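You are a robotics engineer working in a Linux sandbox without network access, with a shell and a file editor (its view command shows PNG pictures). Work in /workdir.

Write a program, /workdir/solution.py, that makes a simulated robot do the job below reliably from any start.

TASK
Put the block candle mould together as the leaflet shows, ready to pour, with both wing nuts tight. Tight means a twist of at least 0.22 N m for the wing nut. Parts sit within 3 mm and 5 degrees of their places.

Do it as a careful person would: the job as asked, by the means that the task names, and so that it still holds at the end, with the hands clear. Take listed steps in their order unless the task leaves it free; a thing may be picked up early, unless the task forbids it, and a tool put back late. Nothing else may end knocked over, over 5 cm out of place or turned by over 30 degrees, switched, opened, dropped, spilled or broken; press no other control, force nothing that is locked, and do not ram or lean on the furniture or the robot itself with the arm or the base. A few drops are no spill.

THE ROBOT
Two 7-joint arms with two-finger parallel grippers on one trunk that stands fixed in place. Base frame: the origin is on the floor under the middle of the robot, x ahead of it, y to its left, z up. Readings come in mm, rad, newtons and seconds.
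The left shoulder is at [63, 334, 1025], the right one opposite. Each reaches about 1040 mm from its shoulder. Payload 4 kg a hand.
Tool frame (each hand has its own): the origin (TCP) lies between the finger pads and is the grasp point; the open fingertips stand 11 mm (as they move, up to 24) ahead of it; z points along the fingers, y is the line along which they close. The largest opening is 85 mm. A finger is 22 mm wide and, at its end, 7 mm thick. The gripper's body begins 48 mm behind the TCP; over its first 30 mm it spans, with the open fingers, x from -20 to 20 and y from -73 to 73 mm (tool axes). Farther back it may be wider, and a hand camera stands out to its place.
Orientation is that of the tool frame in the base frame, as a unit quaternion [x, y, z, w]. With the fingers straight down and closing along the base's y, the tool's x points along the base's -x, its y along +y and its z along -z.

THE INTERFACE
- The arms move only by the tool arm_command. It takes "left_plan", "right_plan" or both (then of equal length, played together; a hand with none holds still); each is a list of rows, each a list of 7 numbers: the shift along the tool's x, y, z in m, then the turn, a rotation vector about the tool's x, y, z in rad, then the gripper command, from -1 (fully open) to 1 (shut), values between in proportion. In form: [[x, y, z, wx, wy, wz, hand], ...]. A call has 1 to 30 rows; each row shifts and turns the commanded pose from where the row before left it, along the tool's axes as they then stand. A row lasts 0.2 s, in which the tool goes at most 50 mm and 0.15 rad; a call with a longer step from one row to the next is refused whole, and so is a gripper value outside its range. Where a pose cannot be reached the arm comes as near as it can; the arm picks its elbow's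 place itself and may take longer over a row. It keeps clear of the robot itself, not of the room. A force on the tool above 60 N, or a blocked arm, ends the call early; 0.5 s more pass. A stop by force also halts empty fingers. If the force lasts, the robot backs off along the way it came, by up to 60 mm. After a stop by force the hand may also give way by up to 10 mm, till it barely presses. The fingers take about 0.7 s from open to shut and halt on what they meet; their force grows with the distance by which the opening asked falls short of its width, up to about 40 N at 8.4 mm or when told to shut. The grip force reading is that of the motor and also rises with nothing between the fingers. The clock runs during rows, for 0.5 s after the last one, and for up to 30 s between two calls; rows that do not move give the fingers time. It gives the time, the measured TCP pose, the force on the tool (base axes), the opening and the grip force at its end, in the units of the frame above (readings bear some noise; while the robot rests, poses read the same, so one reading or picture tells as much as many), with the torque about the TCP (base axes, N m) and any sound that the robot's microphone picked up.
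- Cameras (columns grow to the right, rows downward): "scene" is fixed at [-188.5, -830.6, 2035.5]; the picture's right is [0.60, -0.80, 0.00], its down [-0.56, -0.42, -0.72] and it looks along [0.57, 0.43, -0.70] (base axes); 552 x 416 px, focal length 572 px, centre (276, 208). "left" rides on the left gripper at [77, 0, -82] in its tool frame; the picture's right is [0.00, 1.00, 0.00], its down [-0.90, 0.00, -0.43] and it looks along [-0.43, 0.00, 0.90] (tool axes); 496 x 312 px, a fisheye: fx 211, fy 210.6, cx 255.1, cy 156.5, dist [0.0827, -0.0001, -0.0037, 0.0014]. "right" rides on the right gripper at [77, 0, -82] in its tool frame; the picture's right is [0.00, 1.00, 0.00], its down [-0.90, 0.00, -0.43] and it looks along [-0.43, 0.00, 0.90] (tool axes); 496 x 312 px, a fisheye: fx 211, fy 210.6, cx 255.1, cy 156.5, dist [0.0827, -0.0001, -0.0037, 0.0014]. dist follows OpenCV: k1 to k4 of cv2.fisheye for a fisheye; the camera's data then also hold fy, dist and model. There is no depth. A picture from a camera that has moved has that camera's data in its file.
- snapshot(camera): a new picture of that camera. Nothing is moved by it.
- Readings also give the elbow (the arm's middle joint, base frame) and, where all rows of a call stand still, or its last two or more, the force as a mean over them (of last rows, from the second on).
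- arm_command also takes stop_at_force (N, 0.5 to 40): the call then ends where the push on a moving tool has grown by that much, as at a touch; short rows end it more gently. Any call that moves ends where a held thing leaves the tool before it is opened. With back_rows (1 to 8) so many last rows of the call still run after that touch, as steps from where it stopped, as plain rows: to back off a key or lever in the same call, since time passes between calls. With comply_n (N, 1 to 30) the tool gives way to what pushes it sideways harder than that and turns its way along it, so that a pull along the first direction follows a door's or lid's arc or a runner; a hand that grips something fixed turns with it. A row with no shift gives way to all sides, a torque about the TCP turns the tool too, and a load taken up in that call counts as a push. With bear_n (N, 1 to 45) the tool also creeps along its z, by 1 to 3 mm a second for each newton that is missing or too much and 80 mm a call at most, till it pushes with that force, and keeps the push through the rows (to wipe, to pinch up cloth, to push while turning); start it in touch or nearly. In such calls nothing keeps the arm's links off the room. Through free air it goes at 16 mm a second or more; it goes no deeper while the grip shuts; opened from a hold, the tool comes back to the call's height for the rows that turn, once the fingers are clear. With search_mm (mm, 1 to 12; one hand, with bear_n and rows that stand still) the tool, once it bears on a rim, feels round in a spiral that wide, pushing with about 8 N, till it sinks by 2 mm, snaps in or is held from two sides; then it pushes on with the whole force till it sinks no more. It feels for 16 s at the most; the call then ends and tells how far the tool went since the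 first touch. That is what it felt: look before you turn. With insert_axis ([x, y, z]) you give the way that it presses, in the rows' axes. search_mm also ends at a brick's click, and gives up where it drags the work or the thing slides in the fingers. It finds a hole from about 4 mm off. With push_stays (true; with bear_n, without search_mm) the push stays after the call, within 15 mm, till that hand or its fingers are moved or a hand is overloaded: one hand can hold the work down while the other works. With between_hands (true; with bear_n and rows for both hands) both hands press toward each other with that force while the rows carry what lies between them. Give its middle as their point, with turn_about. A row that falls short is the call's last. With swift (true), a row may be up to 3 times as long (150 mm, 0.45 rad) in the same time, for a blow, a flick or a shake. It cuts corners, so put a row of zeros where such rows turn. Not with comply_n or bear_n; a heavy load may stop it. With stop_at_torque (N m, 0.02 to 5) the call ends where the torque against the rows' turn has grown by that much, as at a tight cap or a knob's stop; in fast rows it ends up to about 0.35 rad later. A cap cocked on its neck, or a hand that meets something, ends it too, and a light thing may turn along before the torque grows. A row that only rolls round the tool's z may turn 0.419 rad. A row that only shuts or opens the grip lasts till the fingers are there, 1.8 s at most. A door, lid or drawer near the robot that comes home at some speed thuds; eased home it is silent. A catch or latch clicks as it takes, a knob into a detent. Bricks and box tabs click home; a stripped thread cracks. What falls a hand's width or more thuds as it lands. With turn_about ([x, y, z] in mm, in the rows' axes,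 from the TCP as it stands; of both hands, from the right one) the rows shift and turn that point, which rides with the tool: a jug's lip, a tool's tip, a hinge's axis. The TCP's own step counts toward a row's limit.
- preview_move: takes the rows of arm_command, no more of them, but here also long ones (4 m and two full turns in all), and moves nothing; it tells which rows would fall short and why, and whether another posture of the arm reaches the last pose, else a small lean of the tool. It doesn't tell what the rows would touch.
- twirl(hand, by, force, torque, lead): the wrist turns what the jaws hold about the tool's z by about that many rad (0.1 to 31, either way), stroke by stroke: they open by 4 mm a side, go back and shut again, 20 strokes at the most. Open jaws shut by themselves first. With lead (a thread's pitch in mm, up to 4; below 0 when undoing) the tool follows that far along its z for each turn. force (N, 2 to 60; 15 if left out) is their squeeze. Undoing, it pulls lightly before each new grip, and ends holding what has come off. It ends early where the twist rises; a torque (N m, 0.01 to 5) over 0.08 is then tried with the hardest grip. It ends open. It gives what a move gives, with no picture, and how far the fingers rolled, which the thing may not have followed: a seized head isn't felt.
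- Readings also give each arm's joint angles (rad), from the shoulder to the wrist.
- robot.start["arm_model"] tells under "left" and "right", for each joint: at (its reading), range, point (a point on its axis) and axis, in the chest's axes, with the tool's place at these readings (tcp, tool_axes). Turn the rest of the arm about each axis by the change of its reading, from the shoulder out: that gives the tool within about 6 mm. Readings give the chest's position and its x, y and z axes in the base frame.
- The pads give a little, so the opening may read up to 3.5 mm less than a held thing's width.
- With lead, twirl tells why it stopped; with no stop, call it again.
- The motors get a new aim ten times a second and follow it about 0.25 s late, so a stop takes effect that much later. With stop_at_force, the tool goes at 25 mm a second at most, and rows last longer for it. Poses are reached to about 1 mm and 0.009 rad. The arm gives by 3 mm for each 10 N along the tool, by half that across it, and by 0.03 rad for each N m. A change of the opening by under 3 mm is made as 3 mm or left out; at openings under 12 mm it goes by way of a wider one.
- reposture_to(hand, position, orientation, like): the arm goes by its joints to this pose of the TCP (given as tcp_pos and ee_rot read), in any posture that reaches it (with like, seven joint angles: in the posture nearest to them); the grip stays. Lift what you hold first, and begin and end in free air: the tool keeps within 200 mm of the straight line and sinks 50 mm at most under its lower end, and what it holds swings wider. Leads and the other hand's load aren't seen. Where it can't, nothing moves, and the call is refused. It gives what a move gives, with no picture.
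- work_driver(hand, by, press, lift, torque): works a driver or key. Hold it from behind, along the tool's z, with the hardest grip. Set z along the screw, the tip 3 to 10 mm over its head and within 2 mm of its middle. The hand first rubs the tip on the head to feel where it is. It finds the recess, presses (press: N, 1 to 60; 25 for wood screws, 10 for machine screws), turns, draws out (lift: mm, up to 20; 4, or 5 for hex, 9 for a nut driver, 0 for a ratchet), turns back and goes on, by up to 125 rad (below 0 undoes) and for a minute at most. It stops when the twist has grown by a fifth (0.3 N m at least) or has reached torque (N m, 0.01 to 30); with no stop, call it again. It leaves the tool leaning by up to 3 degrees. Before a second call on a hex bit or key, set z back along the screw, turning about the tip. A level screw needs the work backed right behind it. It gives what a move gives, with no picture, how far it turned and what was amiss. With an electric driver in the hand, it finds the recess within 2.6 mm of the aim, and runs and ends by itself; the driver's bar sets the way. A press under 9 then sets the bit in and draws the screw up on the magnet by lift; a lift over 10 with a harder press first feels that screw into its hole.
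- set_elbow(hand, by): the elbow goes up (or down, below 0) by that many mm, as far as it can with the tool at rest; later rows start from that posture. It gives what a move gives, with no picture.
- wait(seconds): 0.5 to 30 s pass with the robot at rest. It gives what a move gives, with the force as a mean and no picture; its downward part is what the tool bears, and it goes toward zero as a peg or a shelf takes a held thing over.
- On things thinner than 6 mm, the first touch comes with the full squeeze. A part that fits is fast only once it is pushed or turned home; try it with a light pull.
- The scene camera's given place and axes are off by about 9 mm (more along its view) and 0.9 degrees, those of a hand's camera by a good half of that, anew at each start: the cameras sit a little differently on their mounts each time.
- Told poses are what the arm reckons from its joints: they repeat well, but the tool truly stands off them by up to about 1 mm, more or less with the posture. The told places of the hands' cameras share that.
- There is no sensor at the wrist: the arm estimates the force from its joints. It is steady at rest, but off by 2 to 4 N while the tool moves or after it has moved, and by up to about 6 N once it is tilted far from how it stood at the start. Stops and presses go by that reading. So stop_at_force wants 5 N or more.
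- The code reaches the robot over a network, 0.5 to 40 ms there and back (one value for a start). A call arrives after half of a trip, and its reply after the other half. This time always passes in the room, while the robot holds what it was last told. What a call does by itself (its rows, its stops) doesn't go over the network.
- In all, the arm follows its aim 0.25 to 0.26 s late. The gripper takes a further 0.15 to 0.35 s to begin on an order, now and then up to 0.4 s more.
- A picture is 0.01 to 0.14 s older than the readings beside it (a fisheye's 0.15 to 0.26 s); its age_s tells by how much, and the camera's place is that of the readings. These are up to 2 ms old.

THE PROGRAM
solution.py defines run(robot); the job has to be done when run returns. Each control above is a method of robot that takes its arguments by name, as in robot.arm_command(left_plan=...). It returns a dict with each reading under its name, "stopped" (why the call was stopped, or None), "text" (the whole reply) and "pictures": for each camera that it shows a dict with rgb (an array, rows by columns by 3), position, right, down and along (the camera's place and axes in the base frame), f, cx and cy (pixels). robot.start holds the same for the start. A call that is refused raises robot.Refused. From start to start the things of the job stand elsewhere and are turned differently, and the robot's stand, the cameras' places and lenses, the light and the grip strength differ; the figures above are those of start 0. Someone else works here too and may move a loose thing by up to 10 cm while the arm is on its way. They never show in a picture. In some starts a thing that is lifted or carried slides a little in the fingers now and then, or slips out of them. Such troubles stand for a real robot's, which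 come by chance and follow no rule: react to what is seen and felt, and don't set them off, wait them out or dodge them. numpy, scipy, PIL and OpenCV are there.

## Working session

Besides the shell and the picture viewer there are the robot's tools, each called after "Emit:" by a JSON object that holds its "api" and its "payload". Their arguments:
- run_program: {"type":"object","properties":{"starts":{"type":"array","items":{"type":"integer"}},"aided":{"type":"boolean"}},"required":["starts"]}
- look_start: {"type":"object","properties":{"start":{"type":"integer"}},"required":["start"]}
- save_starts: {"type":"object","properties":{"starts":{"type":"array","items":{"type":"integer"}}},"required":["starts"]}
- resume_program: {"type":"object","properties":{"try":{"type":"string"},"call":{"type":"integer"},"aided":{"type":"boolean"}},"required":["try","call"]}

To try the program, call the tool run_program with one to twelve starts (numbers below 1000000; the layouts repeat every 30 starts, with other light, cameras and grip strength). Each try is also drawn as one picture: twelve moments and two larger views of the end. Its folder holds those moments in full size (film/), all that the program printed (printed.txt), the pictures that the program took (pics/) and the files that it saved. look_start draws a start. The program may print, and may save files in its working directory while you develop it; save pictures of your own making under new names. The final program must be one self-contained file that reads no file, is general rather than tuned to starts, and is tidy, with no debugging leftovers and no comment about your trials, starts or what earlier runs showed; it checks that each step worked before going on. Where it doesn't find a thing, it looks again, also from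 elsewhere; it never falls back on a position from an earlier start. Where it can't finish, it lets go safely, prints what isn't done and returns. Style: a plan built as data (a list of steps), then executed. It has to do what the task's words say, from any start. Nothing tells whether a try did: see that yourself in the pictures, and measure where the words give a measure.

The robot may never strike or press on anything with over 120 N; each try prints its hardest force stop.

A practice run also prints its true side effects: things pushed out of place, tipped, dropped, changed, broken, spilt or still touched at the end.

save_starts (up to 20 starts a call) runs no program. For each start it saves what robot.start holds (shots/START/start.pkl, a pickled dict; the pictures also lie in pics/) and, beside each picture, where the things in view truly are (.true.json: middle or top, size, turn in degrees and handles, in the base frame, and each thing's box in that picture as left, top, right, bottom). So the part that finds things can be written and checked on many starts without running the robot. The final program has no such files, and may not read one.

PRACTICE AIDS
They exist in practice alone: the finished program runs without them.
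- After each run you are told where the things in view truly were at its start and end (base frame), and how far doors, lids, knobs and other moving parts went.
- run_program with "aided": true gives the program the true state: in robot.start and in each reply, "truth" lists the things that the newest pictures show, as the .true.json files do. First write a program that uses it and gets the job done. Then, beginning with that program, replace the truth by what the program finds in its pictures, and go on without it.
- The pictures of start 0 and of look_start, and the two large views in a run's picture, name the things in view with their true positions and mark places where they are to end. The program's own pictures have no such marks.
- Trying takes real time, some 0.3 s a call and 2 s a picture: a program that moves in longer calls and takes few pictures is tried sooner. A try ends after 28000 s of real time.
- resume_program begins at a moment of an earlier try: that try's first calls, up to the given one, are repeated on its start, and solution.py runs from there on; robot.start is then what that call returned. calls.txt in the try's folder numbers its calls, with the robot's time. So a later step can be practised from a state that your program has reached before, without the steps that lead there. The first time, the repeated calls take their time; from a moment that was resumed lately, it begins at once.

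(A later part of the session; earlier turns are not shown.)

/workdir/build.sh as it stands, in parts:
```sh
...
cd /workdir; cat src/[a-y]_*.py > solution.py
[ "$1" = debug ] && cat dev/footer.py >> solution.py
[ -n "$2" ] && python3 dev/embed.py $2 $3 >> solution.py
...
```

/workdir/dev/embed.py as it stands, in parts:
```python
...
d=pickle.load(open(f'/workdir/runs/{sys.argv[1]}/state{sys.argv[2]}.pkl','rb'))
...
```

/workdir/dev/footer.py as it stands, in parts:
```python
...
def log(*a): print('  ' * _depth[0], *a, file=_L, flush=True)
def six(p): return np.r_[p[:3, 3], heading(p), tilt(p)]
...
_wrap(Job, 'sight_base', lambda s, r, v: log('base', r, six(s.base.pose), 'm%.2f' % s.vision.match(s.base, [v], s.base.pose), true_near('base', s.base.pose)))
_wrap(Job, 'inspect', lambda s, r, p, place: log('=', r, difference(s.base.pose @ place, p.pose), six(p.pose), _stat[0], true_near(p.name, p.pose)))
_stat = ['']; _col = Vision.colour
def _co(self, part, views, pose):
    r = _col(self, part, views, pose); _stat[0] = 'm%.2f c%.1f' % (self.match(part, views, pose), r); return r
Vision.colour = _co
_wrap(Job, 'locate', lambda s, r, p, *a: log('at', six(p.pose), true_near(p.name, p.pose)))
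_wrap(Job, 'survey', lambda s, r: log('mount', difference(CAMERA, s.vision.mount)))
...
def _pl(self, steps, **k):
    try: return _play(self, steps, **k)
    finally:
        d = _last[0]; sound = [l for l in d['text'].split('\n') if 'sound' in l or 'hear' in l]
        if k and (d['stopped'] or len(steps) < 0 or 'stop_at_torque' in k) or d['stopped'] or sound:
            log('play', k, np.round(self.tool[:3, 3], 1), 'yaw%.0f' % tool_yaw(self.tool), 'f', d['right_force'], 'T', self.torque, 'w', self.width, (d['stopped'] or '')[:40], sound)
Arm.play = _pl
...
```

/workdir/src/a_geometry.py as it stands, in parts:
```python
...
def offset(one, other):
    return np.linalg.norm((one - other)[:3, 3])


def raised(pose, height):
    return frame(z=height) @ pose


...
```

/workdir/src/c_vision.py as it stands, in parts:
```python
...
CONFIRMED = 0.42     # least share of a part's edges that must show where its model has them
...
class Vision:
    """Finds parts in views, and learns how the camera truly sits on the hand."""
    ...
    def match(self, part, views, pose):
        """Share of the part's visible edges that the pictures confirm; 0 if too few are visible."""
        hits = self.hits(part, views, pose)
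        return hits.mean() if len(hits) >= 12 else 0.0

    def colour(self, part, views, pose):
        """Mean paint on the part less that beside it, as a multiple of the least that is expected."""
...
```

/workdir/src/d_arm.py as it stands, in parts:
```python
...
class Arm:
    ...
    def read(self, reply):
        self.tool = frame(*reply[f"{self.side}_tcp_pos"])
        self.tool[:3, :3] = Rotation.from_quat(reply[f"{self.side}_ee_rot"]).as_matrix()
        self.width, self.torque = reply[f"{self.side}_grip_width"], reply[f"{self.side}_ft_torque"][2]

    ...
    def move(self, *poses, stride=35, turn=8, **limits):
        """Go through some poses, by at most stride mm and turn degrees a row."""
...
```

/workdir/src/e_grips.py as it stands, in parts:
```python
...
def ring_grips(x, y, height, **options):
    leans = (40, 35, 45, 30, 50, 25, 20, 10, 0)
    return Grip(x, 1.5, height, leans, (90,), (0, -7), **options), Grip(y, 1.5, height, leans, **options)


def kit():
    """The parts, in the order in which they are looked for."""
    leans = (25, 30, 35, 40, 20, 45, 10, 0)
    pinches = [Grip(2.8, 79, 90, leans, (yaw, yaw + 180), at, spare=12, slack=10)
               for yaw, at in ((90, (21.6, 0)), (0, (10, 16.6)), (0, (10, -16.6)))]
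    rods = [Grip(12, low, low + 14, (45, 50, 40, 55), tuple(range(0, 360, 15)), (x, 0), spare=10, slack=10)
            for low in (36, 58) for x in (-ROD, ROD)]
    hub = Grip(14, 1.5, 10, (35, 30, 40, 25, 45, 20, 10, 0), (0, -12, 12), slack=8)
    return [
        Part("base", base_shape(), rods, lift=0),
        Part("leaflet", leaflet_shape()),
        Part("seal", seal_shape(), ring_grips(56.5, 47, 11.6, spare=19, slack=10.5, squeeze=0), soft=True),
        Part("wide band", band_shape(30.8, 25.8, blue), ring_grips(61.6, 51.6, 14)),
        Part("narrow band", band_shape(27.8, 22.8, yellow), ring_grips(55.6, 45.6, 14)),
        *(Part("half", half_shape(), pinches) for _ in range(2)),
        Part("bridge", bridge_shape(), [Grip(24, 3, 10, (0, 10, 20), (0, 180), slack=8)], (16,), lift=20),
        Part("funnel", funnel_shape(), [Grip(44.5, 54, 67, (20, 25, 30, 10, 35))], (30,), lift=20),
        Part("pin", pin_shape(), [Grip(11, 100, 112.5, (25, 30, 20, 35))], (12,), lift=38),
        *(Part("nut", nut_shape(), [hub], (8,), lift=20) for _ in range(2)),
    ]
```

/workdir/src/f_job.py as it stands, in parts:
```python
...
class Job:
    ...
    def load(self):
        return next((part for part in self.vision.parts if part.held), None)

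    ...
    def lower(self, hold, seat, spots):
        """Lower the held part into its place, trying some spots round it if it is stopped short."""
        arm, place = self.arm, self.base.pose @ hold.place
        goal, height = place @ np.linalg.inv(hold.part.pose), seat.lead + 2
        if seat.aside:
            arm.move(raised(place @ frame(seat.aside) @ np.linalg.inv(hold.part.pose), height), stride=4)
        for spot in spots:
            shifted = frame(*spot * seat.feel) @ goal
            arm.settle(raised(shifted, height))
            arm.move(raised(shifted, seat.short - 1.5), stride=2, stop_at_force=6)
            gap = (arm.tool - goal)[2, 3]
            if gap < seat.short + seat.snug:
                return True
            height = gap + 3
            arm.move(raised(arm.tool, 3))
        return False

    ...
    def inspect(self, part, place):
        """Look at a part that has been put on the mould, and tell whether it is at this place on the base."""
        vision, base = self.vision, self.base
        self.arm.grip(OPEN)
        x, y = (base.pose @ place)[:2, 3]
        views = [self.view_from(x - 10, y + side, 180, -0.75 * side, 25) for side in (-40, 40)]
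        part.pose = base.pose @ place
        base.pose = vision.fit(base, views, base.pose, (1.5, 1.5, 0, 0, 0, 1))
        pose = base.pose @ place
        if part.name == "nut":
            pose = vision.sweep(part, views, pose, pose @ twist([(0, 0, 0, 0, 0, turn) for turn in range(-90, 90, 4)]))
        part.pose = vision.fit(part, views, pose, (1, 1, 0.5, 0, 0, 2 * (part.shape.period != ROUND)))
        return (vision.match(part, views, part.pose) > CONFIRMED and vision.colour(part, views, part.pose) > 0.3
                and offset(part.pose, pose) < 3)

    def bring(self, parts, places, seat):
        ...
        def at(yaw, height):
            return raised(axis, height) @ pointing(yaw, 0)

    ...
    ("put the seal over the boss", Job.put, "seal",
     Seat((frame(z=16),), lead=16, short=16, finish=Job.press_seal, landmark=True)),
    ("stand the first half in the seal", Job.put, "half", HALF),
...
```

Emit:
{"api": "run_program", "payload": {"starts": [4,0,7,2,13,22], "aided": true}}

```text
start 4: the program ran to its end; ended at 911 s after 599 calls; force stops 0; side effects: none; picture: runs/024_start4/film.png
truly, at the start (base frame, mm): mould base middle [617.0, -214.0, 967.0], turned -74.0 degrees; mould seal middle [665.0, -46.0, 906.0], turned -88.0 degrees; mould half middle [683.0, 57.0, 945.0], turned -67.0 degrees; mould half middle [569.0, 157.0, 945.0], turned 102.0 degrees; wide clamp band middle [571.0, -14.0, 907.0], turned -107.0 degrees; narrow clamp band middle [558.0, 77.0, 907.0], turned -73.0 degrees; mould bridge middle [577.0, -455.0, 921.0], turned -91.0 degrees; wick pin middle [717.0, -407.0, 968.0], turned -91.0 degrees; filling funnel middle [717.0, -497.0, 963.0], turned -91.0 degrees; wing nut middle [643.0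, -411.0, 918.0], turned -99.0 degrees; wing nut middle [641.0, -501.0, 918.0], turned -83.0 degrees; leaflet middle [826.0, 54.0, 1033.0], turned -90.0 degrees
truly, at the end (base frame, mm): mould base middle [617.0, -214.0, 967.0], turned -74.0 degrees; mould seal middle [618.0, -214.0, 922.0], turned -74.0 degrees; mould half middle [621.0, -228.0, 965.0], turned -74.0 degrees; mould half middle [613.0, -200.0, 965.0], turned 106.0 degrees; wide clamp band middle [617.0, -214.0, 955.0], turned -74.0 degrees; narrow clamp band middle [617.0, -214.0, 989.0], turned -74.0 degrees; mould bridge middle [618.0, -213.0, 1015.0], turned -74.0 degrees; wick pin middle [717.0, -407.0, 968.0], turned -91.0 degrees; filling funnel middle [717.0, -497.0, 963.0], turned -91.0 degrees; wing nut middle [633.0, -270.0, 1031.0], turned -51.0 degrees; wing nut middle [642.0, -450.0, 915.0], turned 104.0 degrees; fittings rack middle [647.0, -456.0, 922.0], turned -91.0 degrees
truly, parts that move: top black chest drawer slides from 0 (shut) to 353 (open) mm: 0 at the start, 0 to 0 on the way, 0 at the end; second black chest drawer slides from 0 (shut) to 353 (open) mm: 0 at the start, 0 to 0 on the way, 0 at the end
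Stopped, as the nut can't be brought to its place. Not done: screw the second wing nut tight; push the wick pin in; set the funnel in

start 0: the program ran to its end; ended at 961 s after 652 calls; force stops 0; side effects: none; picture: runs/024_start0/film.png
truly, at the start (base frame, mm): mould base middle [622.0, -209.0, 967.0], turned -99.0 degrees; mould seal middle [661.0, -49.0, 906.0], turned -66.0 degrees; mould half middle [655.0, 78.0, 945.0], turned -83.0 degrees; mould half middle [556.0, 165.0, 945.0], turned 103.0 degrees; wide clamp band middle [552.0, -61.0, 907.0], turned -83.0 degrees; narrow clamp band middle [647.0, 155.0, 907.0], turned -57.0 degrees; mould bridge middle [614.0, -484.0, 921.0], turned -102.0 degrees; wick pin middle [761.0, -466.0, 968.0], turned -102.0 degrees; filling funnel middle [742.0, -553.0, 963.0], turned -102.0 degrees; wing nut middle [687.0, -454.0, 918.0], turned -110.0 degrees; wing nut middle [668.0, -542.0, 918.0], turned -94.0 degrees; leaflet middle [824.0, 53.0, 1033.0], turned -93.0 degrees
truly, at the end (base frame, mm): mould base middle [622.0, -209.0, 967.0], turned -99.0 degrees; mould seal middle [623.0, -208.0, 922.0], turned -99.0 degrees; mould half middle [620.0, -222.0, 965.0], turned -98.0 degrees; mould half middle [624.0, -194.0, 965.0], turned 82.0 degrees; wide clamp band middle [622.0, -209.0, 955.0], turned -98.0 degrees; narrow clamp band middle [622.0, -209.0, 989.0], turned -98.0 degrees; mould bridge middle [623.0, -209.0, 1015.0], turned -99.0 degrees; wick pin middle [623.0, -209.0, 980.0], turned -80.0 degrees; filling funnel middle [742.0, -553.0, 963.0], turned -102.0 degrees; wing nut middle [613.0, -266.0, 1031.0], turned 161.0 degrees; wing nut middle [631.0, -151.0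, 1031.0], turned -15.0 degrees; fittings rack middle [683.0, -499.0, 922.0], turned -102.0 degrees
truly, parts that move: top black chest drawer slides from 0 (shut) to 353 (open) mm: 0 at the start, 0 to 0 on the way, 0 at the end; second black chest drawer slides from 0 (shut) to 353 (open) mm: 0 at the start, 0 to 0 on the way, 0 at the end
Stopped, as the pin can't be found. Not done: push the wick pin in; set the funnel in

start 7: the program ran to its end; ended at 1064 s after 734 calls; force stops 0; side effects: none; picture: runs/024_start7/film.png
truly, at the start (base frame, mm): mould base middle [654.0, -232.0, 967.0], turned -81.0 degrees; mould seal middle [620.0, -86.0, 906.0], turned -74.0 degrees; mould half middle [651.0, 60.0, 945.0], turned -89.0 degrees; mould half middle [573.0, 168.0, 945.0], turned 96.0 degrees; wide clamp band middle [544.0, 9.0, 907.0], turned -88.0 degrees; narrow clamp band middle [673.0, 125.0, 907.0], turned -68.0 degrees; mould bridge middle [615.0, -504.0, 921.0], turned -66.0 degrees; wick pin middle [722.0, -401.0, 968.0], turned -66.0 degrees; filling funnel middle [759.0, -483.0, 963.0], turned -66.0 degrees; wing nut middle [656.0, -436.0, 918.0], turned -74.0 degrees; wing nut middle [693.0, -518.0, 918.0], turned -58.0 degrees
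truly, at the end (base frame, mm): mould base middle [654.0, -232.0, 967.0], turned -81.0 degrees; mould seal middle [654.0, -231.0, 922.0], turned -81.0 degrees; mould half middle [656.0, -246.0, 965.0], turned -82.0 degrees; mould half middle [652.0, -218.0, 965.0], turned 98.0 degrees; wide clamp band middle [654.0, -232.0, 955.0], turned -82.0 degrees; narrow clamp band middle [654.0, -232.0, 989.0], turned -82.0 degrees; mould bridge middle [655.0, -231.0, 1015.0], turned -81.0 degrees; wick pin middle [654.0, -232.0, 980.0], turned -52.0 degrees; filling funnel middle [759.0, -483.0, 963.0], turned -66.0 degrees; wing nut middle [646.0, -175.0, 1031.0], turned -26.0 degrees; wing nut middle [663.0, -289.0, 1031.0], turned -26.0 degrees; fittings rack middle [679.0, -475.0, 922.0], turned -66.0 degrees
truly, parts that move: top black chest drawer slides from 0 (shut) to 353 (open) mm: 0 at the start, 0 to 0 on the way, 0 at the end; second black chest drawer slides from 0 (shut) to 353 (open) mm: 0 at the start, 0 to 0 on the way, 0 at the end
Stopped, as the pin can't be found. Not done: push the wick pin in; set the funnel in

start 2: the program ran to its end; ended at 150 s after 109 calls; force stops 0; side effects: none; picture: runs/024_start2/film.png
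truly, at the start (base frame, mm): mould base middle [696.0, -237.0, 967.0], turned -80.0 degrees; mould seal middle [555.0, -159.0, 906.0], turned -88.0 degrees; mould half middle [650.0, 65.0, 945.0], turned -110.0 degrees; mould half middle [649.0, 165.0, 945.0], turned 74.0 degrees; wide clamp band middle [565.0, -32.0, 907.0], turned -89.0 degrees; narrow clamp band middle [563.0, 122.0, 907.0], turned -65.0 degrees; mould bridge middle [542.0, -478.0, 921.0], turned -92.0 degrees; wick pin middle [683.0, -434.0, 968.0], turned -92.0 degrees; filling funnel middle [680.0, -524.0, 963.0], turned -92.0 degrees; wing nut middle [608.0, -436.0, 918.0], turned -100.0 degrees; wing nut middle [605.0, -526.0, 918.0], turned -84.0 degrees; fittings rack middle [612.0, -481.0, 922.0], turned -92.0 degrees
truly, at the end (base frame, mm): mould base middle [696.0, -237.0, 967.0], turned -80.0 degrees; mould seal middle [695.0, -237.0, 936.0], turned -80.0 degrees; mould half middle [650.0, 65.0, 945.0], turned -110.0 degrees; mould half middle [649.0, 165.0, 945.0], turned 74.0 degrees; wide clamp band middle [565.0, -32.0, 907.0], turned -89.0 degrees; narrow clamp band middle [563.0, 122.0, 907.0], turned -65.0 degrees; mould bridge middle [542.0, -478.0, 921.0], turned -92.0 degrees; wick pin middle [683.0, -434.0, 968.0], turned -92.0 degrees; filling funnel middle [680.0, -524.0, 963.0], turned -92.0 degrees; wing nut middle [608.0, -436.0, 918.0], turned -100.0 degrees; wing nut middle [605.0, -526.0, 918.0], turned -84.0 degrees; fittings rack middle [612.0, -481.0, 922.0], turned -92.0 degrees
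truly, parts that move: top black chest drawer slides from 0 (shut) to 353 (open) mm: 0 at the start, 0 to 0 on the way, 0 at the end; second black chest drawer slides from 0 (shut) to 353 (open) mm: 0 at the start, 0 to 0 on the way, 0 at the end
Stopped, as the seal can't be found. Not done: put the seal over the boss; stand the first half in the seal; stand the second half in the seal; slide the wide band on; slide the narrow band on; have the studs within reach; lay the bridge on the studs; screw the first wing nut tight; screw the second wing nut tight; push the wick pin in; set the funnel in

start 13: the program ran to its end; ended at 1117 s after 784 calls; force stops 0; side effects: none; picture: runs/024_start13/film.png
truly, at the start (base frame, mm): mould base middle [706.0, -231.0, 967.0], turned -103.0 degrees; mould seal middle [575.0, -146.0, 906.0], turned -108.0 degrees; mould half middle [636.0, 38.0, 945.0], turned -83.0 degrees; mould half middle [651.0, 164.0, 945.0], turned 116.0 degrees; wide clamp band middle [536.0, -47.0, 907.0], turned -92.0 degrees; narrow clamp band middle [564.0, 59.0, 907.0], turned -100.0 degrees; mould bridge middle [569.0, -481.0, 921.0], turned -84.0 degrees; wick pin middle [703.0, -418.0, 968.0], turned -84.0 degrees; filling funnel middle [712.0, -507.0, 963.0], turned -84.0 degrees; wing nut middle [629.0, -430.0, 918.0], turned -92.0 degrees; wing nut middle [638.0, -520.0, 918.0], turned -76.0 degrees; fittings rack middle [638.0, -474.0, 922.0], turned -84.0 degrees; leaflet middle [821.0, 97.0, 1033.0], turned -92.0 degrees
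truly, at the end (base frame, mm): mould base middle [679.0, -231.0, 967.0], turned -85.0 degrees; mould seal middle [679.0, -231.0, 922.0], turned -85.0 degrees; mould half middle [680.0, -245.0, 965.0], turned -86.0 degrees; mould half middle [678.0, -217.0, 965.0], turned 94.0 degrees; wide clamp band middle [680.0, -230.0, 955.0], turned -86.0 degrees; narrow clamp band middle [680.0, -231.0, 989.0], turned -86.0 degrees; mould bridge middle [680.0, -230.0, 1015.0], turned -85.0 degrees; wick pin middle [680.0, -231.0, 980.0], turned -78.0 degrees; filling funnel middle [712.0, -507.0, 963.0], turned -84.0 degrees; wing nut middle [675.0, -173.0, 1031.0], turned -120.0 degrees; wing nut middle [684.0, -289.0, 1031.0], turned -56.0 degrees; fittings rack middle [638.0, -474.0, 922.0], turned -84.0 degrees
truly, parts that move: top black chest drawer slides from 0 (shut) to 353 (open) mm: 0 at the start, 0 to 0 on the way, 0 at the end; second black chest drawer slides from 0 (shut) to 353 (open) mm: 0 at the start, 0 to 0 on the way, 0 at the end
Stopped, as the pin can't be found. Not done: push the wick pin in; set the funnel in

start 22: the program ran to its end; ended at 1187 s after 793 calls; force stops 0; side effects: none; picture: runs/024_start22/film.png
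truly, at the start (base frame, mm): mould base middle [627.0, -212.0, 967.0], turned -104.0 degrees; mould seal middle [766.0, -177.0, 906.0], turned -91.0 degrees; mould half middle [642.0, 21.0, 945.0], turned -110.0 degrees; mould half middle [658.0, 101.0, 945.0], turned 90.0 degrees; wide clamp band middle [561.0, -52.0, 907.0], turned -81.0 degrees; narrow clamp band middle [569.0, 143.0, 907.0], turned -65.0 degrees; mould bridge middle [575.0, -460.0, 921.0], turned -97.0 degrees; wick pin middle [720.0, -428.0, 968.0], turned -97.0 degrees; filling funnel middle [709.0, -516.0, 963.0], turned -97.0 degrees; wing nut middle [645.0, -423.0, 918.0], turned -105.0 degrees; wing nut middle [634.0, -512.0, 918.0], turned -89.0 degrees; leaflet middle [819.0, 102.0, 1033.0], turned -90.0 degrees
truly, at the end (base frame, mm): mould base middle [626.0, -212.0, 967.0], turned -103.0 degrees; mould seal middle [626.0, -212.0, 922.0], turned 77.0 degrees; mould half middle [623.0, -226.0, 965.0], turned -103.0 degrees; mould half middle [629.0, -198.0, 965.0], turned 77.0 degrees; wide clamp band middle [626.0, -212.0, 955.0], turned -103.0 degrees; narrow clamp band middle [626.0, -212.0, 989.0], turned -103.0 degrees; mould bridge middle [626.0, -213.0, 1015.0], turned -103.0 degrees; wick pin middle [626.0, -212.0, 980.0], turned -80.0 degrees; filling funnel middle [710.0, -516.0, 963.0], turned -97.0 degrees; wing nut middle [613.0, -269.0, 1031.0], turned -14.0 degrees; wing nut middle [640.0, -156.0, 1031.0], turned -5.0 degrees; fittings rack middle [645.0, -468.0, 922.0], turned -97.0 degrees
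truly, parts that move: top black chest drawer slides from 0 (shut) to 353 (open) mm: 0 at the start, 0 to 0 on the way, 0 at the end; second black chest drawer slides from 0 (shut) to 353 (open) mm: 0 at the start, 0 to 0 on the way, 0 at the end
Stopped, as the pin can't be found. Not done: push the wick pin in; set the funnel in
```

```bash
cd /workdir && cat > lg.sh <<'EOF'
#!/bin/bash
# lg.sh RUN [from-step] [lines]: compact log
sed -n "/=== step ${2:-2} /,\$p" /workdir/runs/$1/log.txt | grep -v '^ *view\|>sight\|>update\|>locate\|>insert\|>put\|^ *base True\|Q0.45.*\[\]$' | sed "s/  */ /g; s/\[ /[/g; s/\. / /g; s/\.\]/]/g; s/stopped in row//; s/(right hand): //; s/{'stop_at_force': /F/; s/{'stop_at_torque': /Q/; s/ w[0-9.]* at([^)]*)//; s/ \[\]\$//" | grep -v '^ play Q.*w 1[34].[0-9]$' | cut -c1-150 | head -${3:-400}
EOF
./lg.sh 024_start4 10 45; echo; ./lg.sh 024_start0 11 30; echo;  ./lg.sh 024_start2 2 30 | tail -16
```

```text
 === step 10 call 519 t773.7
 >take nut lean10 c12.5 [call 519 t773.7]
 at [644.37 -461.31 908 -114.87 0 ] TRUE [642 -450 908 104] tilt 90
 = True
 = False [644.37 -461.31 908 -114.87 0 ] w 85.1 TRUE [642 -450 908 104] tilt 90
 >take nut lean40 c3.8 [call 522 t781.1]
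 at [648.22 -454.98 908 79.6 0 ] TRUE [642 -450 908 104] tilt 90
 = True
 = False [648.22 -454.98 908 79.6 0 ] w 85.1 TRUE [642 -450 908 104] tilt 90
 >take nut lean45 c12.3 [call 525 t787.6]
 at [648.24 -453.86 908 75.06 0 ] TRUE [642 -450 908 104] tilt 90
 = False
 = False [648.24 -453.86 908 75.06 0 ] w 28.0 TRUE [642 -450 908 104] tilt 90
 >take nut lean45 c9.0 [call 534 t806.5]
 at [643.95 -463.18 908 50.09 0 ] TRUE [642 -450 908 104] tilt 90
 = True
 = False [643.95 -463.18 908 50.09 0 ] w 85.1 TRUE [642 -450 908 104] tilt 90
 >take nut lean35 c1.5 [call 538 t812.0]
 at [647.99 -448.76 908 111.77 0 ] TRUE [642 -450 908 104] tilt 90
 = True
 = False [647.99 -448.76 908 111.77 0 ] w 85.1 TRUE [642 -450 908 104] tilt 90
 >take nut lean35 c1.3 [call 541 t814.6]
 at [647.57 -448.18 908 -76.57 0 ] TRUE [642 -450 908 104] tilt 90
 = True
 = False [647.57 -448.18 908 -76.57 0 ] w 85.1 TRUE [642 -450 908 104] tilt 90
 >take nut lean35 c4.4 [call 544 t819.7]
 at [647.57 -448.06 908 -71.85 0 ] TRUE [642 -450 908 104] tilt 90
 = False
 = False [647.57 -448.06 908 -71.85 0 ] w 28.3 TRUE [642 -450 908 104] tilt 90
 >take nut lean35 c1.4 [call 553 t833.3]
 at [649.21 -452.66 908 -99.08 0 ] TRUE [642 -450 908 104] tilt 90
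 = True
 = False [649.21 -452.66 908 -99.08 0 ] w 85.1 TRUE [642 -450 908 104] tilt 90
 >take nut lean10 c8.0 [call 557 t837.0]
 at [644.61 -461.41 908 -117.79 0 ] TRUE [642 -450 908 104] tilt 90
 = True
 = False [644.61 -461.41 908 -117.79 0 ] w 85.1 TRUE [642 -450 908 104] tilt 90
 >take nut lean35 c1.7 [call 560 t842.1]
 at [647.87 -449.7 908 111.11 0 ] TRUE [642 -450 908 104] tilt 90
 = True
 = False [647.87 -449.7 908 111.11 0 ] w 85.1 TRUE [642 -450 908 104] tilt 90
 >take nut lean35 c1.3 [call 563 t848.3]
 at [647.69 -448.11 908 -73.52 0 ] TRUE [642 -450 908 104] tilt 90
 = False
 = False [647.69 -448.11 908 -73.52 0 ] w 28.3 TRUE [642 -450 908 104] tilt 90

 === step 11 call 552 t847.9
 >take pin lean25 c6.4 [call 552 t847.9]
 at [760.28 -466.09 912 0 0 ] TRUE [761 -466 912 -102] tilt 1
 = False
 = True [760.53 -465.79 912 0 0 ] w 10.9 TRUE [761 -466 912 -102] tilt 1
 >aim pin lean25 c6.4 [call 563 t861.2]
 load [621.43 -208.24 1052.99 21.68 0.15] m0.63 inhand [-8.31 -0.1 127.51] TRUE [622 -208 1053 -81] tilt 1
 load [621.76 -209.03 1023.25 21.25 0.07] m0.77 inhand [-8.24 -0.09 127.56] TRUE [622 -209 1023 -81] tilt 1
 = True
 >lower pin lean25 c6.4 [call 570 t870.9]
 play F6} [614.4 -210.5 1147.4] yaw22 f [1.4, -0.2, 1.9] T -0.09 w 10.9  5 the force
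 = False
 >aim pin lean25 c6.4 [call 579 t879.7]
 load [620.88 -208.02 1055.5 21.12 0.48] m0.80 inhand [-8.22 -0.15 127.59] TRUE [622 -208 1056 -81] tilt 1
 load [621.55 -208.77 1023.64 21.23 0.18] m0.86 inhand [-8.22 -0.22 127.56] TRUE [622 -208 1024 -81] tilt 1
 = True
 >lower pin lean25 c6.4 [call 586 t885.7]
 play F6} [614.1 -212.1 1147.3] yaw21 f [0.2, -0.3, 0.5] T -0.15 w 10.9  5 the force
 = True
 >inspect pin [call 599 t907.8]
 = False [0.89 -0.73 -0.02 0 0 -0 ] [623.31 -208.9 922.98 21.6 0 ] m0.83 c0.0 TRUE [623 -209 923 -80] tilt 0
 !! Trouble the pin can't be found
 !! Trouble the pin can't be found
 >withdraw [call 651 t957.8]

 at [555.5 -158.03 900 -86.89 0 ] TRUE [555 -159 900 -88] tilt 0
 = False
 = True [556.22 -158.54 900 -87.52 0 ] w 55.5 TRUE [555 -159 900 -88] tilt 0
 >aim seal lean40 c4.5 [call 46 t78.9]
 load [696.1 -236.29 1054.11 -80.05 0.05] m0.75 inhand [-0.33 -13.64 25.49] TRUE [696 -236 1054 -80] tilt 0
 load [696.03 -237.61 936.46 -80.04 0.06] m0.87 inhand [-0.39 -13.86 24.74] TRUE [695 -238 936 -80] tilt 0
 = True
 >lower seal lean40 c4.5 [call 53 t93.3]
 play F6} [682.9 -239 955.1] yaw10 f [2.7, -0.6, 3.3] T 0.14 w 55.9  3 the held
 !! Slipped the part slipped out of the fingers
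 !! Slipped the part slipped out of the fingers
 >recover [call 60 t100.2]
 !! Trouble the seal can't be found
 !! Trouble the seal can't be found
 !! Trouble the seal can't be found
 >withdraw [call 108 t147.4]
```

```bash
cd /workdir && ./lg.sh 024_start4 9 32 | head -34; for s in 4 0 7 2 13 22; do echo == $s; ./lg.sh 024_start$s 2 900 | awk '/=== step/{s=$3} /!!|>recover|>make_room|>set_down|base False|= False \[|^ = True$/{ if ($0 !~ /^ = True$/) print s": "$0}' | uniq | head -12; done
```

```text
 === step 9 call 294 t417.4
 >take nut lean35 c1.6 [call 294 t417.4]
 at [642.46 -499.96 908 -82.92 0 ] TRUE [641 -501 908 -83] tilt 0
 = False
 = True [642.83 -499.88 908 -84.12 0 ] w 14.0 TRUE [641 -501 908 -83] tilt 0
 >aim nut lean35 c1.6 [call 305 t433.9]
 play {} [633.9 -439.6 1083.1] yaw-68 f [-0.2, -0.8, -0.8] T 0.01 w 2.0  16 the held ['heard: thud']
 !! Slipped the part slipped out of the fingers
 !! Slipped the part slipped out of the fingers
 >recover [call 306 t437.6]
 at [648.53 -448.92 908 -77.66 0 ] TRUE [642 -450 908 104] tilt 90
 >take nut lean35 c4.4 [call 318 t449.5]
 at [648.32 -446.24 908 -70.43 0 ] TRUE [642 -450 908 104] tilt 90
 = True
 = False [648.32 -446.24 908 -70.43 0 ] w 85.1 TRUE [642 -450 908 104] tilt 90
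 >take nut lean35 c1.4 [call 321 t454.8]
 at [647.46 -448.44 908 -67.18 0 ] TRUE [642 -450 908 104] tilt 90
 = False
 = False [647.46 -448.44 908 -67.18 0 ] w 28.3 TRUE [642 -450 908 104] tilt 90
 >take nut lean35 c1.3 [call 330 t468.2]
 at [648.35 -448.21 908 -70.15 0 ] TRUE [642 -450 908 104] tilt 90
 = False
 = False [648.35 -448.21 908 -70.15 0 ] w 28.0 TRUE [642 -450 908 104] tilt 90
 >take nut lean35 c1.4 [call 340 t483.2]
 at [647.9 -448.07 908 -70.55 0 ] TRUE [642 -450 908 104] tilt 90
 = False
 = False [647.9 -448.07 908 -70.55 0 ] w 28.3 TRUE [642 -450 908 104] tilt 90
 >take nut lean35 c1.4 [call 350 t498.6]
 at [647.68 -448.23 908 -72.25 0 ] TRUE [642 -450 908 104] tilt 90
 = False
 = False [647.68 -448.23 908 -72.25 0 ] w 28.0 TRUE [642 -450 908 104] tilt 90
 >take nut lean35 c1.4 [call 360 t513.2]
== 4
9:  !! Slipped the part slipped out of the fingers
9:  >recover [call 306 t437.6]
9:  = False [648.32 -446.24 908 -70.43 0 ] w 85.1 TRUE [642 -450 908 104] tilt 90
9:  = False [647.46 -448.44 908 -67.18 0 ] w 28.3 TRUE [642 -450 908 104] tilt 90
9:  = False [648.35 -448.21 908 -70.15 0 ] w 28.0 TRUE [642 -450 908 104] tilt 90
9:  = False [647.9 -448.07 908 -70.55 0 ] w 28.3 TRUE [642 -450 908 104] tilt 90
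9:  = False [647.68 -448.23 908 -72.25 0 ] w 28.0 TRUE [642 -450 908 104] tilt 90
9:  = False [646.72 -459.49 908 -114.95 0 ] w 85.1 TRUE [642 -450 908 104] tilt 90
9:  = False [647.74 -446.93 908 109.24 0 ] w 85.1 TRUE [642 -450 908 104] tilt 90
9:  = False [647.62 -448.26 908 -67.66 0 ] w 28.0 TRUE [642 -450 908 104] tilt 90
9:  = False [647.28 -459.21 908 -114.21 0 ] w 84.8 TRUE [642 -450 908 104] tilt 90
9:  = False [647.74 -448.45 908 113.05 0 ] w 84.8 TRUE [642 -450 908 104] tilt 90
== 0
6:  = False [646.67 154.71 900 -57.26 0 ] w 70.3 TRUE [634 244 900 -58] tilt 0
6:  = False [634.56 244.72 900 -57.7 0 ] w 85.1 TRUE [634 244 900 -58] tilt 0
11:  = False [0.89 -0.73 -0.02 0 0 -0 ] [623.31 -208.9 922.98 21.6 0 ] m0.83 c0.0 TRUE [623 -209 923 -80] tilt 0
11:  !! Trouble the pin can't be found
== 7
11:  = False [0.34 -0.06 0.07 0 0 -0 ] [654.82 -231.66 923.07 8.51 0 ] m0.69 c0.0 TRUE [654 -232 923 -52] tilt 0
11:  !! Trouble the pin can't be found
== 2
2:  !! Slipped the part slipped out of the fingers
2:  >recover [call 60 t100.2]
2:  !! Trouble the seal can't be found
== 13
11:  = False [0.69 -0.51 -0.02 0 0 -0 ] [680.49 -231.26 922.98 4.53 0 ] m0.73 c0.0 TRUE [680 -231 923 -78] tilt 0
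11:  !! Trouble the pin can't be found
== 22
2:  >make_room [call 37 t67.0]
2:  !! Slipped the part slipped out of the fingers
2:  >recover [call 48 t86.3]
2:  >make_room [call 52 t94.6]
2:  !! Slipped the part slipped out of the fingers
2:  >recover [call 66 t117.7]
2:  >make_room [call 70 t126.1]
2:  >set_down [call 81 t144.7]
8:  !! Slipped the part slipped out of the fingers
8:  >recover [call 339 t510.6]
11:  = False [-0.37 -0.24 0.08 0 -0 -0 ] [625.44 -212.35 923.08 16.99 0 ] m0.76 c0.0 TRUE [626 -212 923 -80] tilt 0
11:  !! Trouble the pin can't be found
```

```bash
cd /workdir && ./lg.sh 024_start22 2 34 | grep -v '= False$\|= True$'; ./lg.sh 024_start22 8 16| grep -v '= False$\|= True$';  ./lg.sh 024_start0 6 14| grep -v '= False$\|= True$'; ./lg.sh 024_start13 7 16| grep -v '= False$\|= True$'
```

```text
 === step 2 call 34 t52.8
 at [766.19 -176.43 900 -91.87 0 ] TRUE [766 -177 900 -91] tilt 0
 >make_room [call 37 t67.0]
 >take seal lean40 c8.4 [call 37 t67.0]
 at [766.21 -176.74 900 89.9 0 ] TRUE [766 -177 900 -91] tilt 0
 play {} [766.3 -184 926.2] yaw89 f [2.0, 0.5, 1.7] T 0.29 w 47.7  1 the held
 !! Slipped the part slipped out of the fingers
 !! Slipped the part slipped out of the fingers
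 >recover [call 48 t86.3]
 at [765.3 -176.79 900 87.41 0 ] TRUE [766 -177 900 -91] tilt 0
 >make_room [call 52 t94.6]
 >take seal lean40 c8.4 [call 52 t94.6]
 at [766.5 -176.31 900 89.68 0 ] TRUE [766 -177 900 -91] tilt 0
 play {} [766 -184.1 924.5] yaw89 f [-0.2, 0.4, -0.1] T 0.09 w 52.5  1 the held
 !! Slipped the part slipped out of the fingers
 !! Slipped the part slipped out of the fingers
 >recover [call 66 t117.7]
 at [765.88 -175.54 900 88.06 0 ] TRUE [766 -176 900 -91] tilt 0
 >make_room [call 70 t126.1]
 >take seal lean40 c8.4 [call 70 t126.1]
 at [766.81 -175.88 900 87.99 0 ] TRUE [766 -176 900 -91] tilt 0
 = True [766.81 -175.87 900 88.79 0 ] w 45.9 TRUE [766 -176 900 -91] tilt 0
 >set_down [call 81 t144.7]
 load [544.42 58.88 1053.64 -13.36 0.29] m0.75 inhand [-7 0.47 27.18] TRUE [545 59 1055 166] tilt 0
 >take seal lean40 c5.6 [call 88 t164.6]
 at [546.45 61.67 900 -11.82 0 ] TRUE [546 62 900 166] tilt 0
 = True [546.43 60.88 900 -14.43 0 ] w 57.4 TRUE [546 62 900 166] tilt 0
 === step 8 call 327 t492.7
 >take bridge lean0 c8.0 [call 327 t492.7]
 at [575.15 -459.58 916 -97.11 0 ] TRUE [575 -460 916 -97] tilt 0
 = True [575.17 -459.54 916 -96.98 0 ] w 24.1 TRUE [575 -460 916 -97] tilt 0
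 >aim bridge lean0 c8.0 [call 338 t509.4]
 play {} [575.8 -460.5 988.6] yaw83 f [-0.7, 1.1, -0.4] T 0.06 w 13.7  4 the held
 !! Slipped the part slipped out of the fingers
 !! Slipped the part slipped out of the fingers
 >recover [call 339 t510.6]
 at [575.36 -459.61 916 -97.07 0 ] TRUE [575 -460 916 -97] tilt 0
 >take bridge lean0 c8.0 [call 351 t525.0]
 at [574.88 -459.25 916 -97.11 0 ] TRUE [575 -460 916 -97] tilt 0
 = True [575.43 -459.55 916 -97.04 0 ] w 24.1 TRUE [575 -460 916 -97] tilt 0
 >aim bridge lean0 c8.0 [call 362 t542.1]
 === step 6 call 212 t305.9
 >take narrow band lean40 c2.9 [call 212 t305.9]
 at [646.67 154.71 900 -57.26 0 ] TRUE [647 155 900 -57] tilt 0
 = False [646.67 154.71 900 -57.26 0 ] w 70.3 TRUE [634 244 900 -58] tilt 0
 >take narrow band lean40 c3.0 [call 221 t321.2]
 at [634.56 244.72 900 -57.7 0 ] TRUE [634 244 900 -58] tilt 0
 = False [634.56 244.72 900 -57.7 0 ] w 85.1 TRUE [634 244 900 -58] tilt 0
 >take narrow band lean40 c3.1 [call 225 t324.4]
 at [633.41 243.75 900 -57.78 0 ] TRUE [634 244 900 -58] tilt 0
 = True [634.11 243.99 900 -57.52 0 ] w 56.0 TRUE [634 244 900 -58] tilt 0
 >aim narrow band lean40 c3.1 [call 236 t339.6]
 === step 7 call 233 t338.3
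 >draw_near [call 233 t338.3]
 >take base lean40 c13.3 [call 233 t338.3]
 at [705.57 -231.29 900 -102.98 0 ] TRUE [706 -231 900 -103] tilt 0
 = True [705.4 -231.31 900 -102.85 0 ] w 11.9 TRUE [706 -231 900 -103] tilt 0
 at [692.51 -231.96 900 -94.25 0 ] TRUE [692 -232 900 -94] tilt 0
 >take base lean45 c4.9 [call 257 t370.4]
 at [692.05 -231.58 900 -94 0 ] TRUE [692 -232 900 -94] tilt 0
 = True [691.72 -231.56 900 -93.97 0 ] w 11.9 TRUE [692 -232 900 -94] tilt 0
 at [679.19 -231.38 900 -85.26 0 ] TRUE [679 -231 900 -85] tilt 0
 === step 8 call 281 t405.4
 >take bridge lean0 c8.0 [call 281 t405.4]
 at [568.49 -482.38 916 -84.34 0 ] TRUE [569 -481 916 -84] tilt 0
```

```bash
cd /workdir && grep -A12 '>recover' runs/024_start4/log.txt | grep view | head; for s in 4 0 7 13 22; do python3 - <<EOF
import re
L=open('runs/024_start$s/log.txt').read().split('\n')
print($s,[ (int(m.group(1)),round(float(m.group(2)))) for m in (re.search(r'=== step (\d+) call \d+ t([\d.]+)',l) for l in L) if m])
EOF
done; python3 dev/sv.py 024_start4 47 48 49 50 -p nut -f 5 -s 70,70 -n 4 -raw
```

```text
       view 52 call 312 [ 596.8 -447.6 1145.1] j [ 0.1  0.3  0.6  1.3 -0.3  1.2  0.5]
       view 53 call 315 [ 546.6 -377.3 1145.4] j [ 0.3  0.1  0.5  1.5 -0.2  1.1  0.2]
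       view 54 call 318 [ 546.9 -517.3 1145.3] j [ 0.   0.2  0.7  1.4 -0.4  1.2  0.7]
       view 55 call 321 [ 645.3 -440.8 1070.7] j [ 0.7  0.7  1.2  1.3 -0.2  1.1 -0.9]
4 [(0, 0), (1, 17), (2, 51), (3, 128), (4, 188), (5, 256), (6, 302), (7, 352), (8, 352), (9, 417), (10, 774)]
0 [(0, 0), (1, 15), (2, 50), (3, 132), (4, 195), (5, 257), (6, 306), (7, 371), (8, 371), (9, 416), (10, 630), (11, 848)]
7 [(0, 0), (1, 17), (2, 52), (3, 131), (4, 290), (5, 349), (6, 400), (7, 465), (8, 465), (9, 511), (10, 727), (11, 941)]
13 [(0, 0), (1, 17), (2, 51), (3, 132), (4, 190), (5, 245), (6, 292), (7, 338), (8, 405), (9, 576), (10, 795), (11, 1021)]
22 [(0, 0), (1, 17), (2, 53), (3, 238), (4, 297), (5, 360), (6, 445), (7, 493), (8, 493), (9, 618), (10, 830), (11, 1039)]
```

View /workdir/view/a.png

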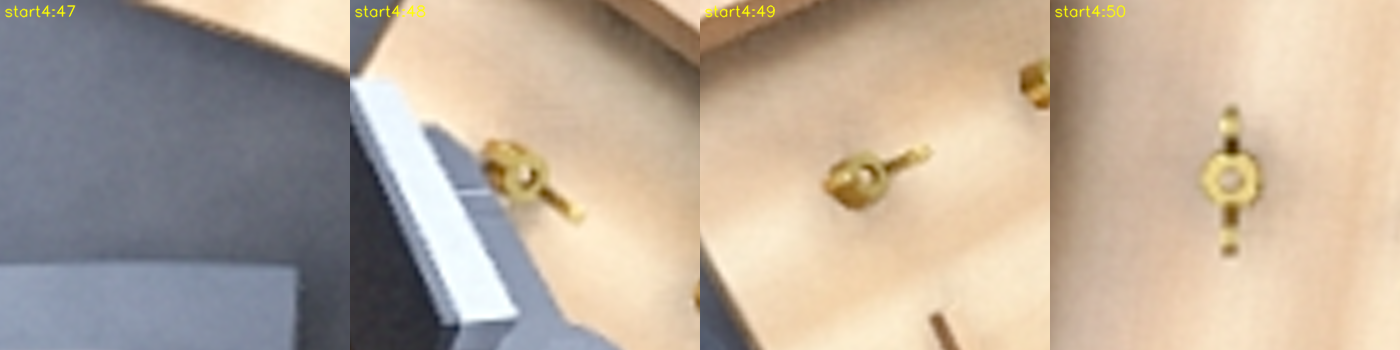

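```bash
cd /workdir
python3 - <<'EOF'
def sub(f,old,new):
    s=open(f).read(); assert old in s,(f,old); open(f,'w').write(s.replace(old,new))
B,C,D,E,F=['src/'+x for x in('b_shapes.py','c_vision.py','d_arm.py','e_grips.py','f_job.py')]
sub(F,'''        return (vision.match(part, views, part.pose) > CONFIRMED and vision.colour(part, views, part.pose) > 0.3
                and offset(part.pose, pose) < 3)
''','''        return vision.match(part, views, part.pose) > CONFIRMED + 0.1 and offset(part.pose, pose) < 3
''')
sub(F,'''            arm.move(raised(shifted, seat.short - 1.5), stride=2, stop_at_force=6)
''','''            try:
                arm.move(raised(shifted, seat.short - 1.5), stride=2, stop_at_force=6)
            except Slipped:
                return True      # it is left on its way in; the check that follows tells whether it sits
''')
sub(F,"lead=16, short=16,","lead=17, short=17.5,")
sub(E,"ring_grips(56.5, 47, 11.6, spare=19, slack=10.5, squeeze=0)","ring_grips(54.5, 45, 11.6, spare=21, slack=13, squeeze=0)")
sub('dev/footer.py',"six(p.pose), _stat[0],","six(p.pose), 'm%.2f' % _stat[0],")
s=open('dev/footer.py').read()
a=s.index("_stat = ['']");b=s.index("Vision.colour = _co\n")+len("Vision.colour = _co\n")
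s=s[:a]+"_stat = [0]; _mt = Vision.match\ndef _ma(self, *a):\n    _stat[0] = _mt(self, *a); return _stat[0]\nVision.match = _ma\n"+s[b:]
s=s.replace("'w', self.width, (d['stopped'] or '')[:40], sound)","'w', self.width, (d['stopped'] or '')[:40], sound, *(['SLIP', _J[0].load().name, 'moved', np.round((self.tool @ _J[0].load().pose - _J[0].origin)[:3, 3])] if _J[0] and _J[0].load() and 'left the' in (d['stopped'] or '') else []))")
open('dev/footer.py','w').write(s)
EOF
./build.sh debug
```

```text
1420 solution.py
```

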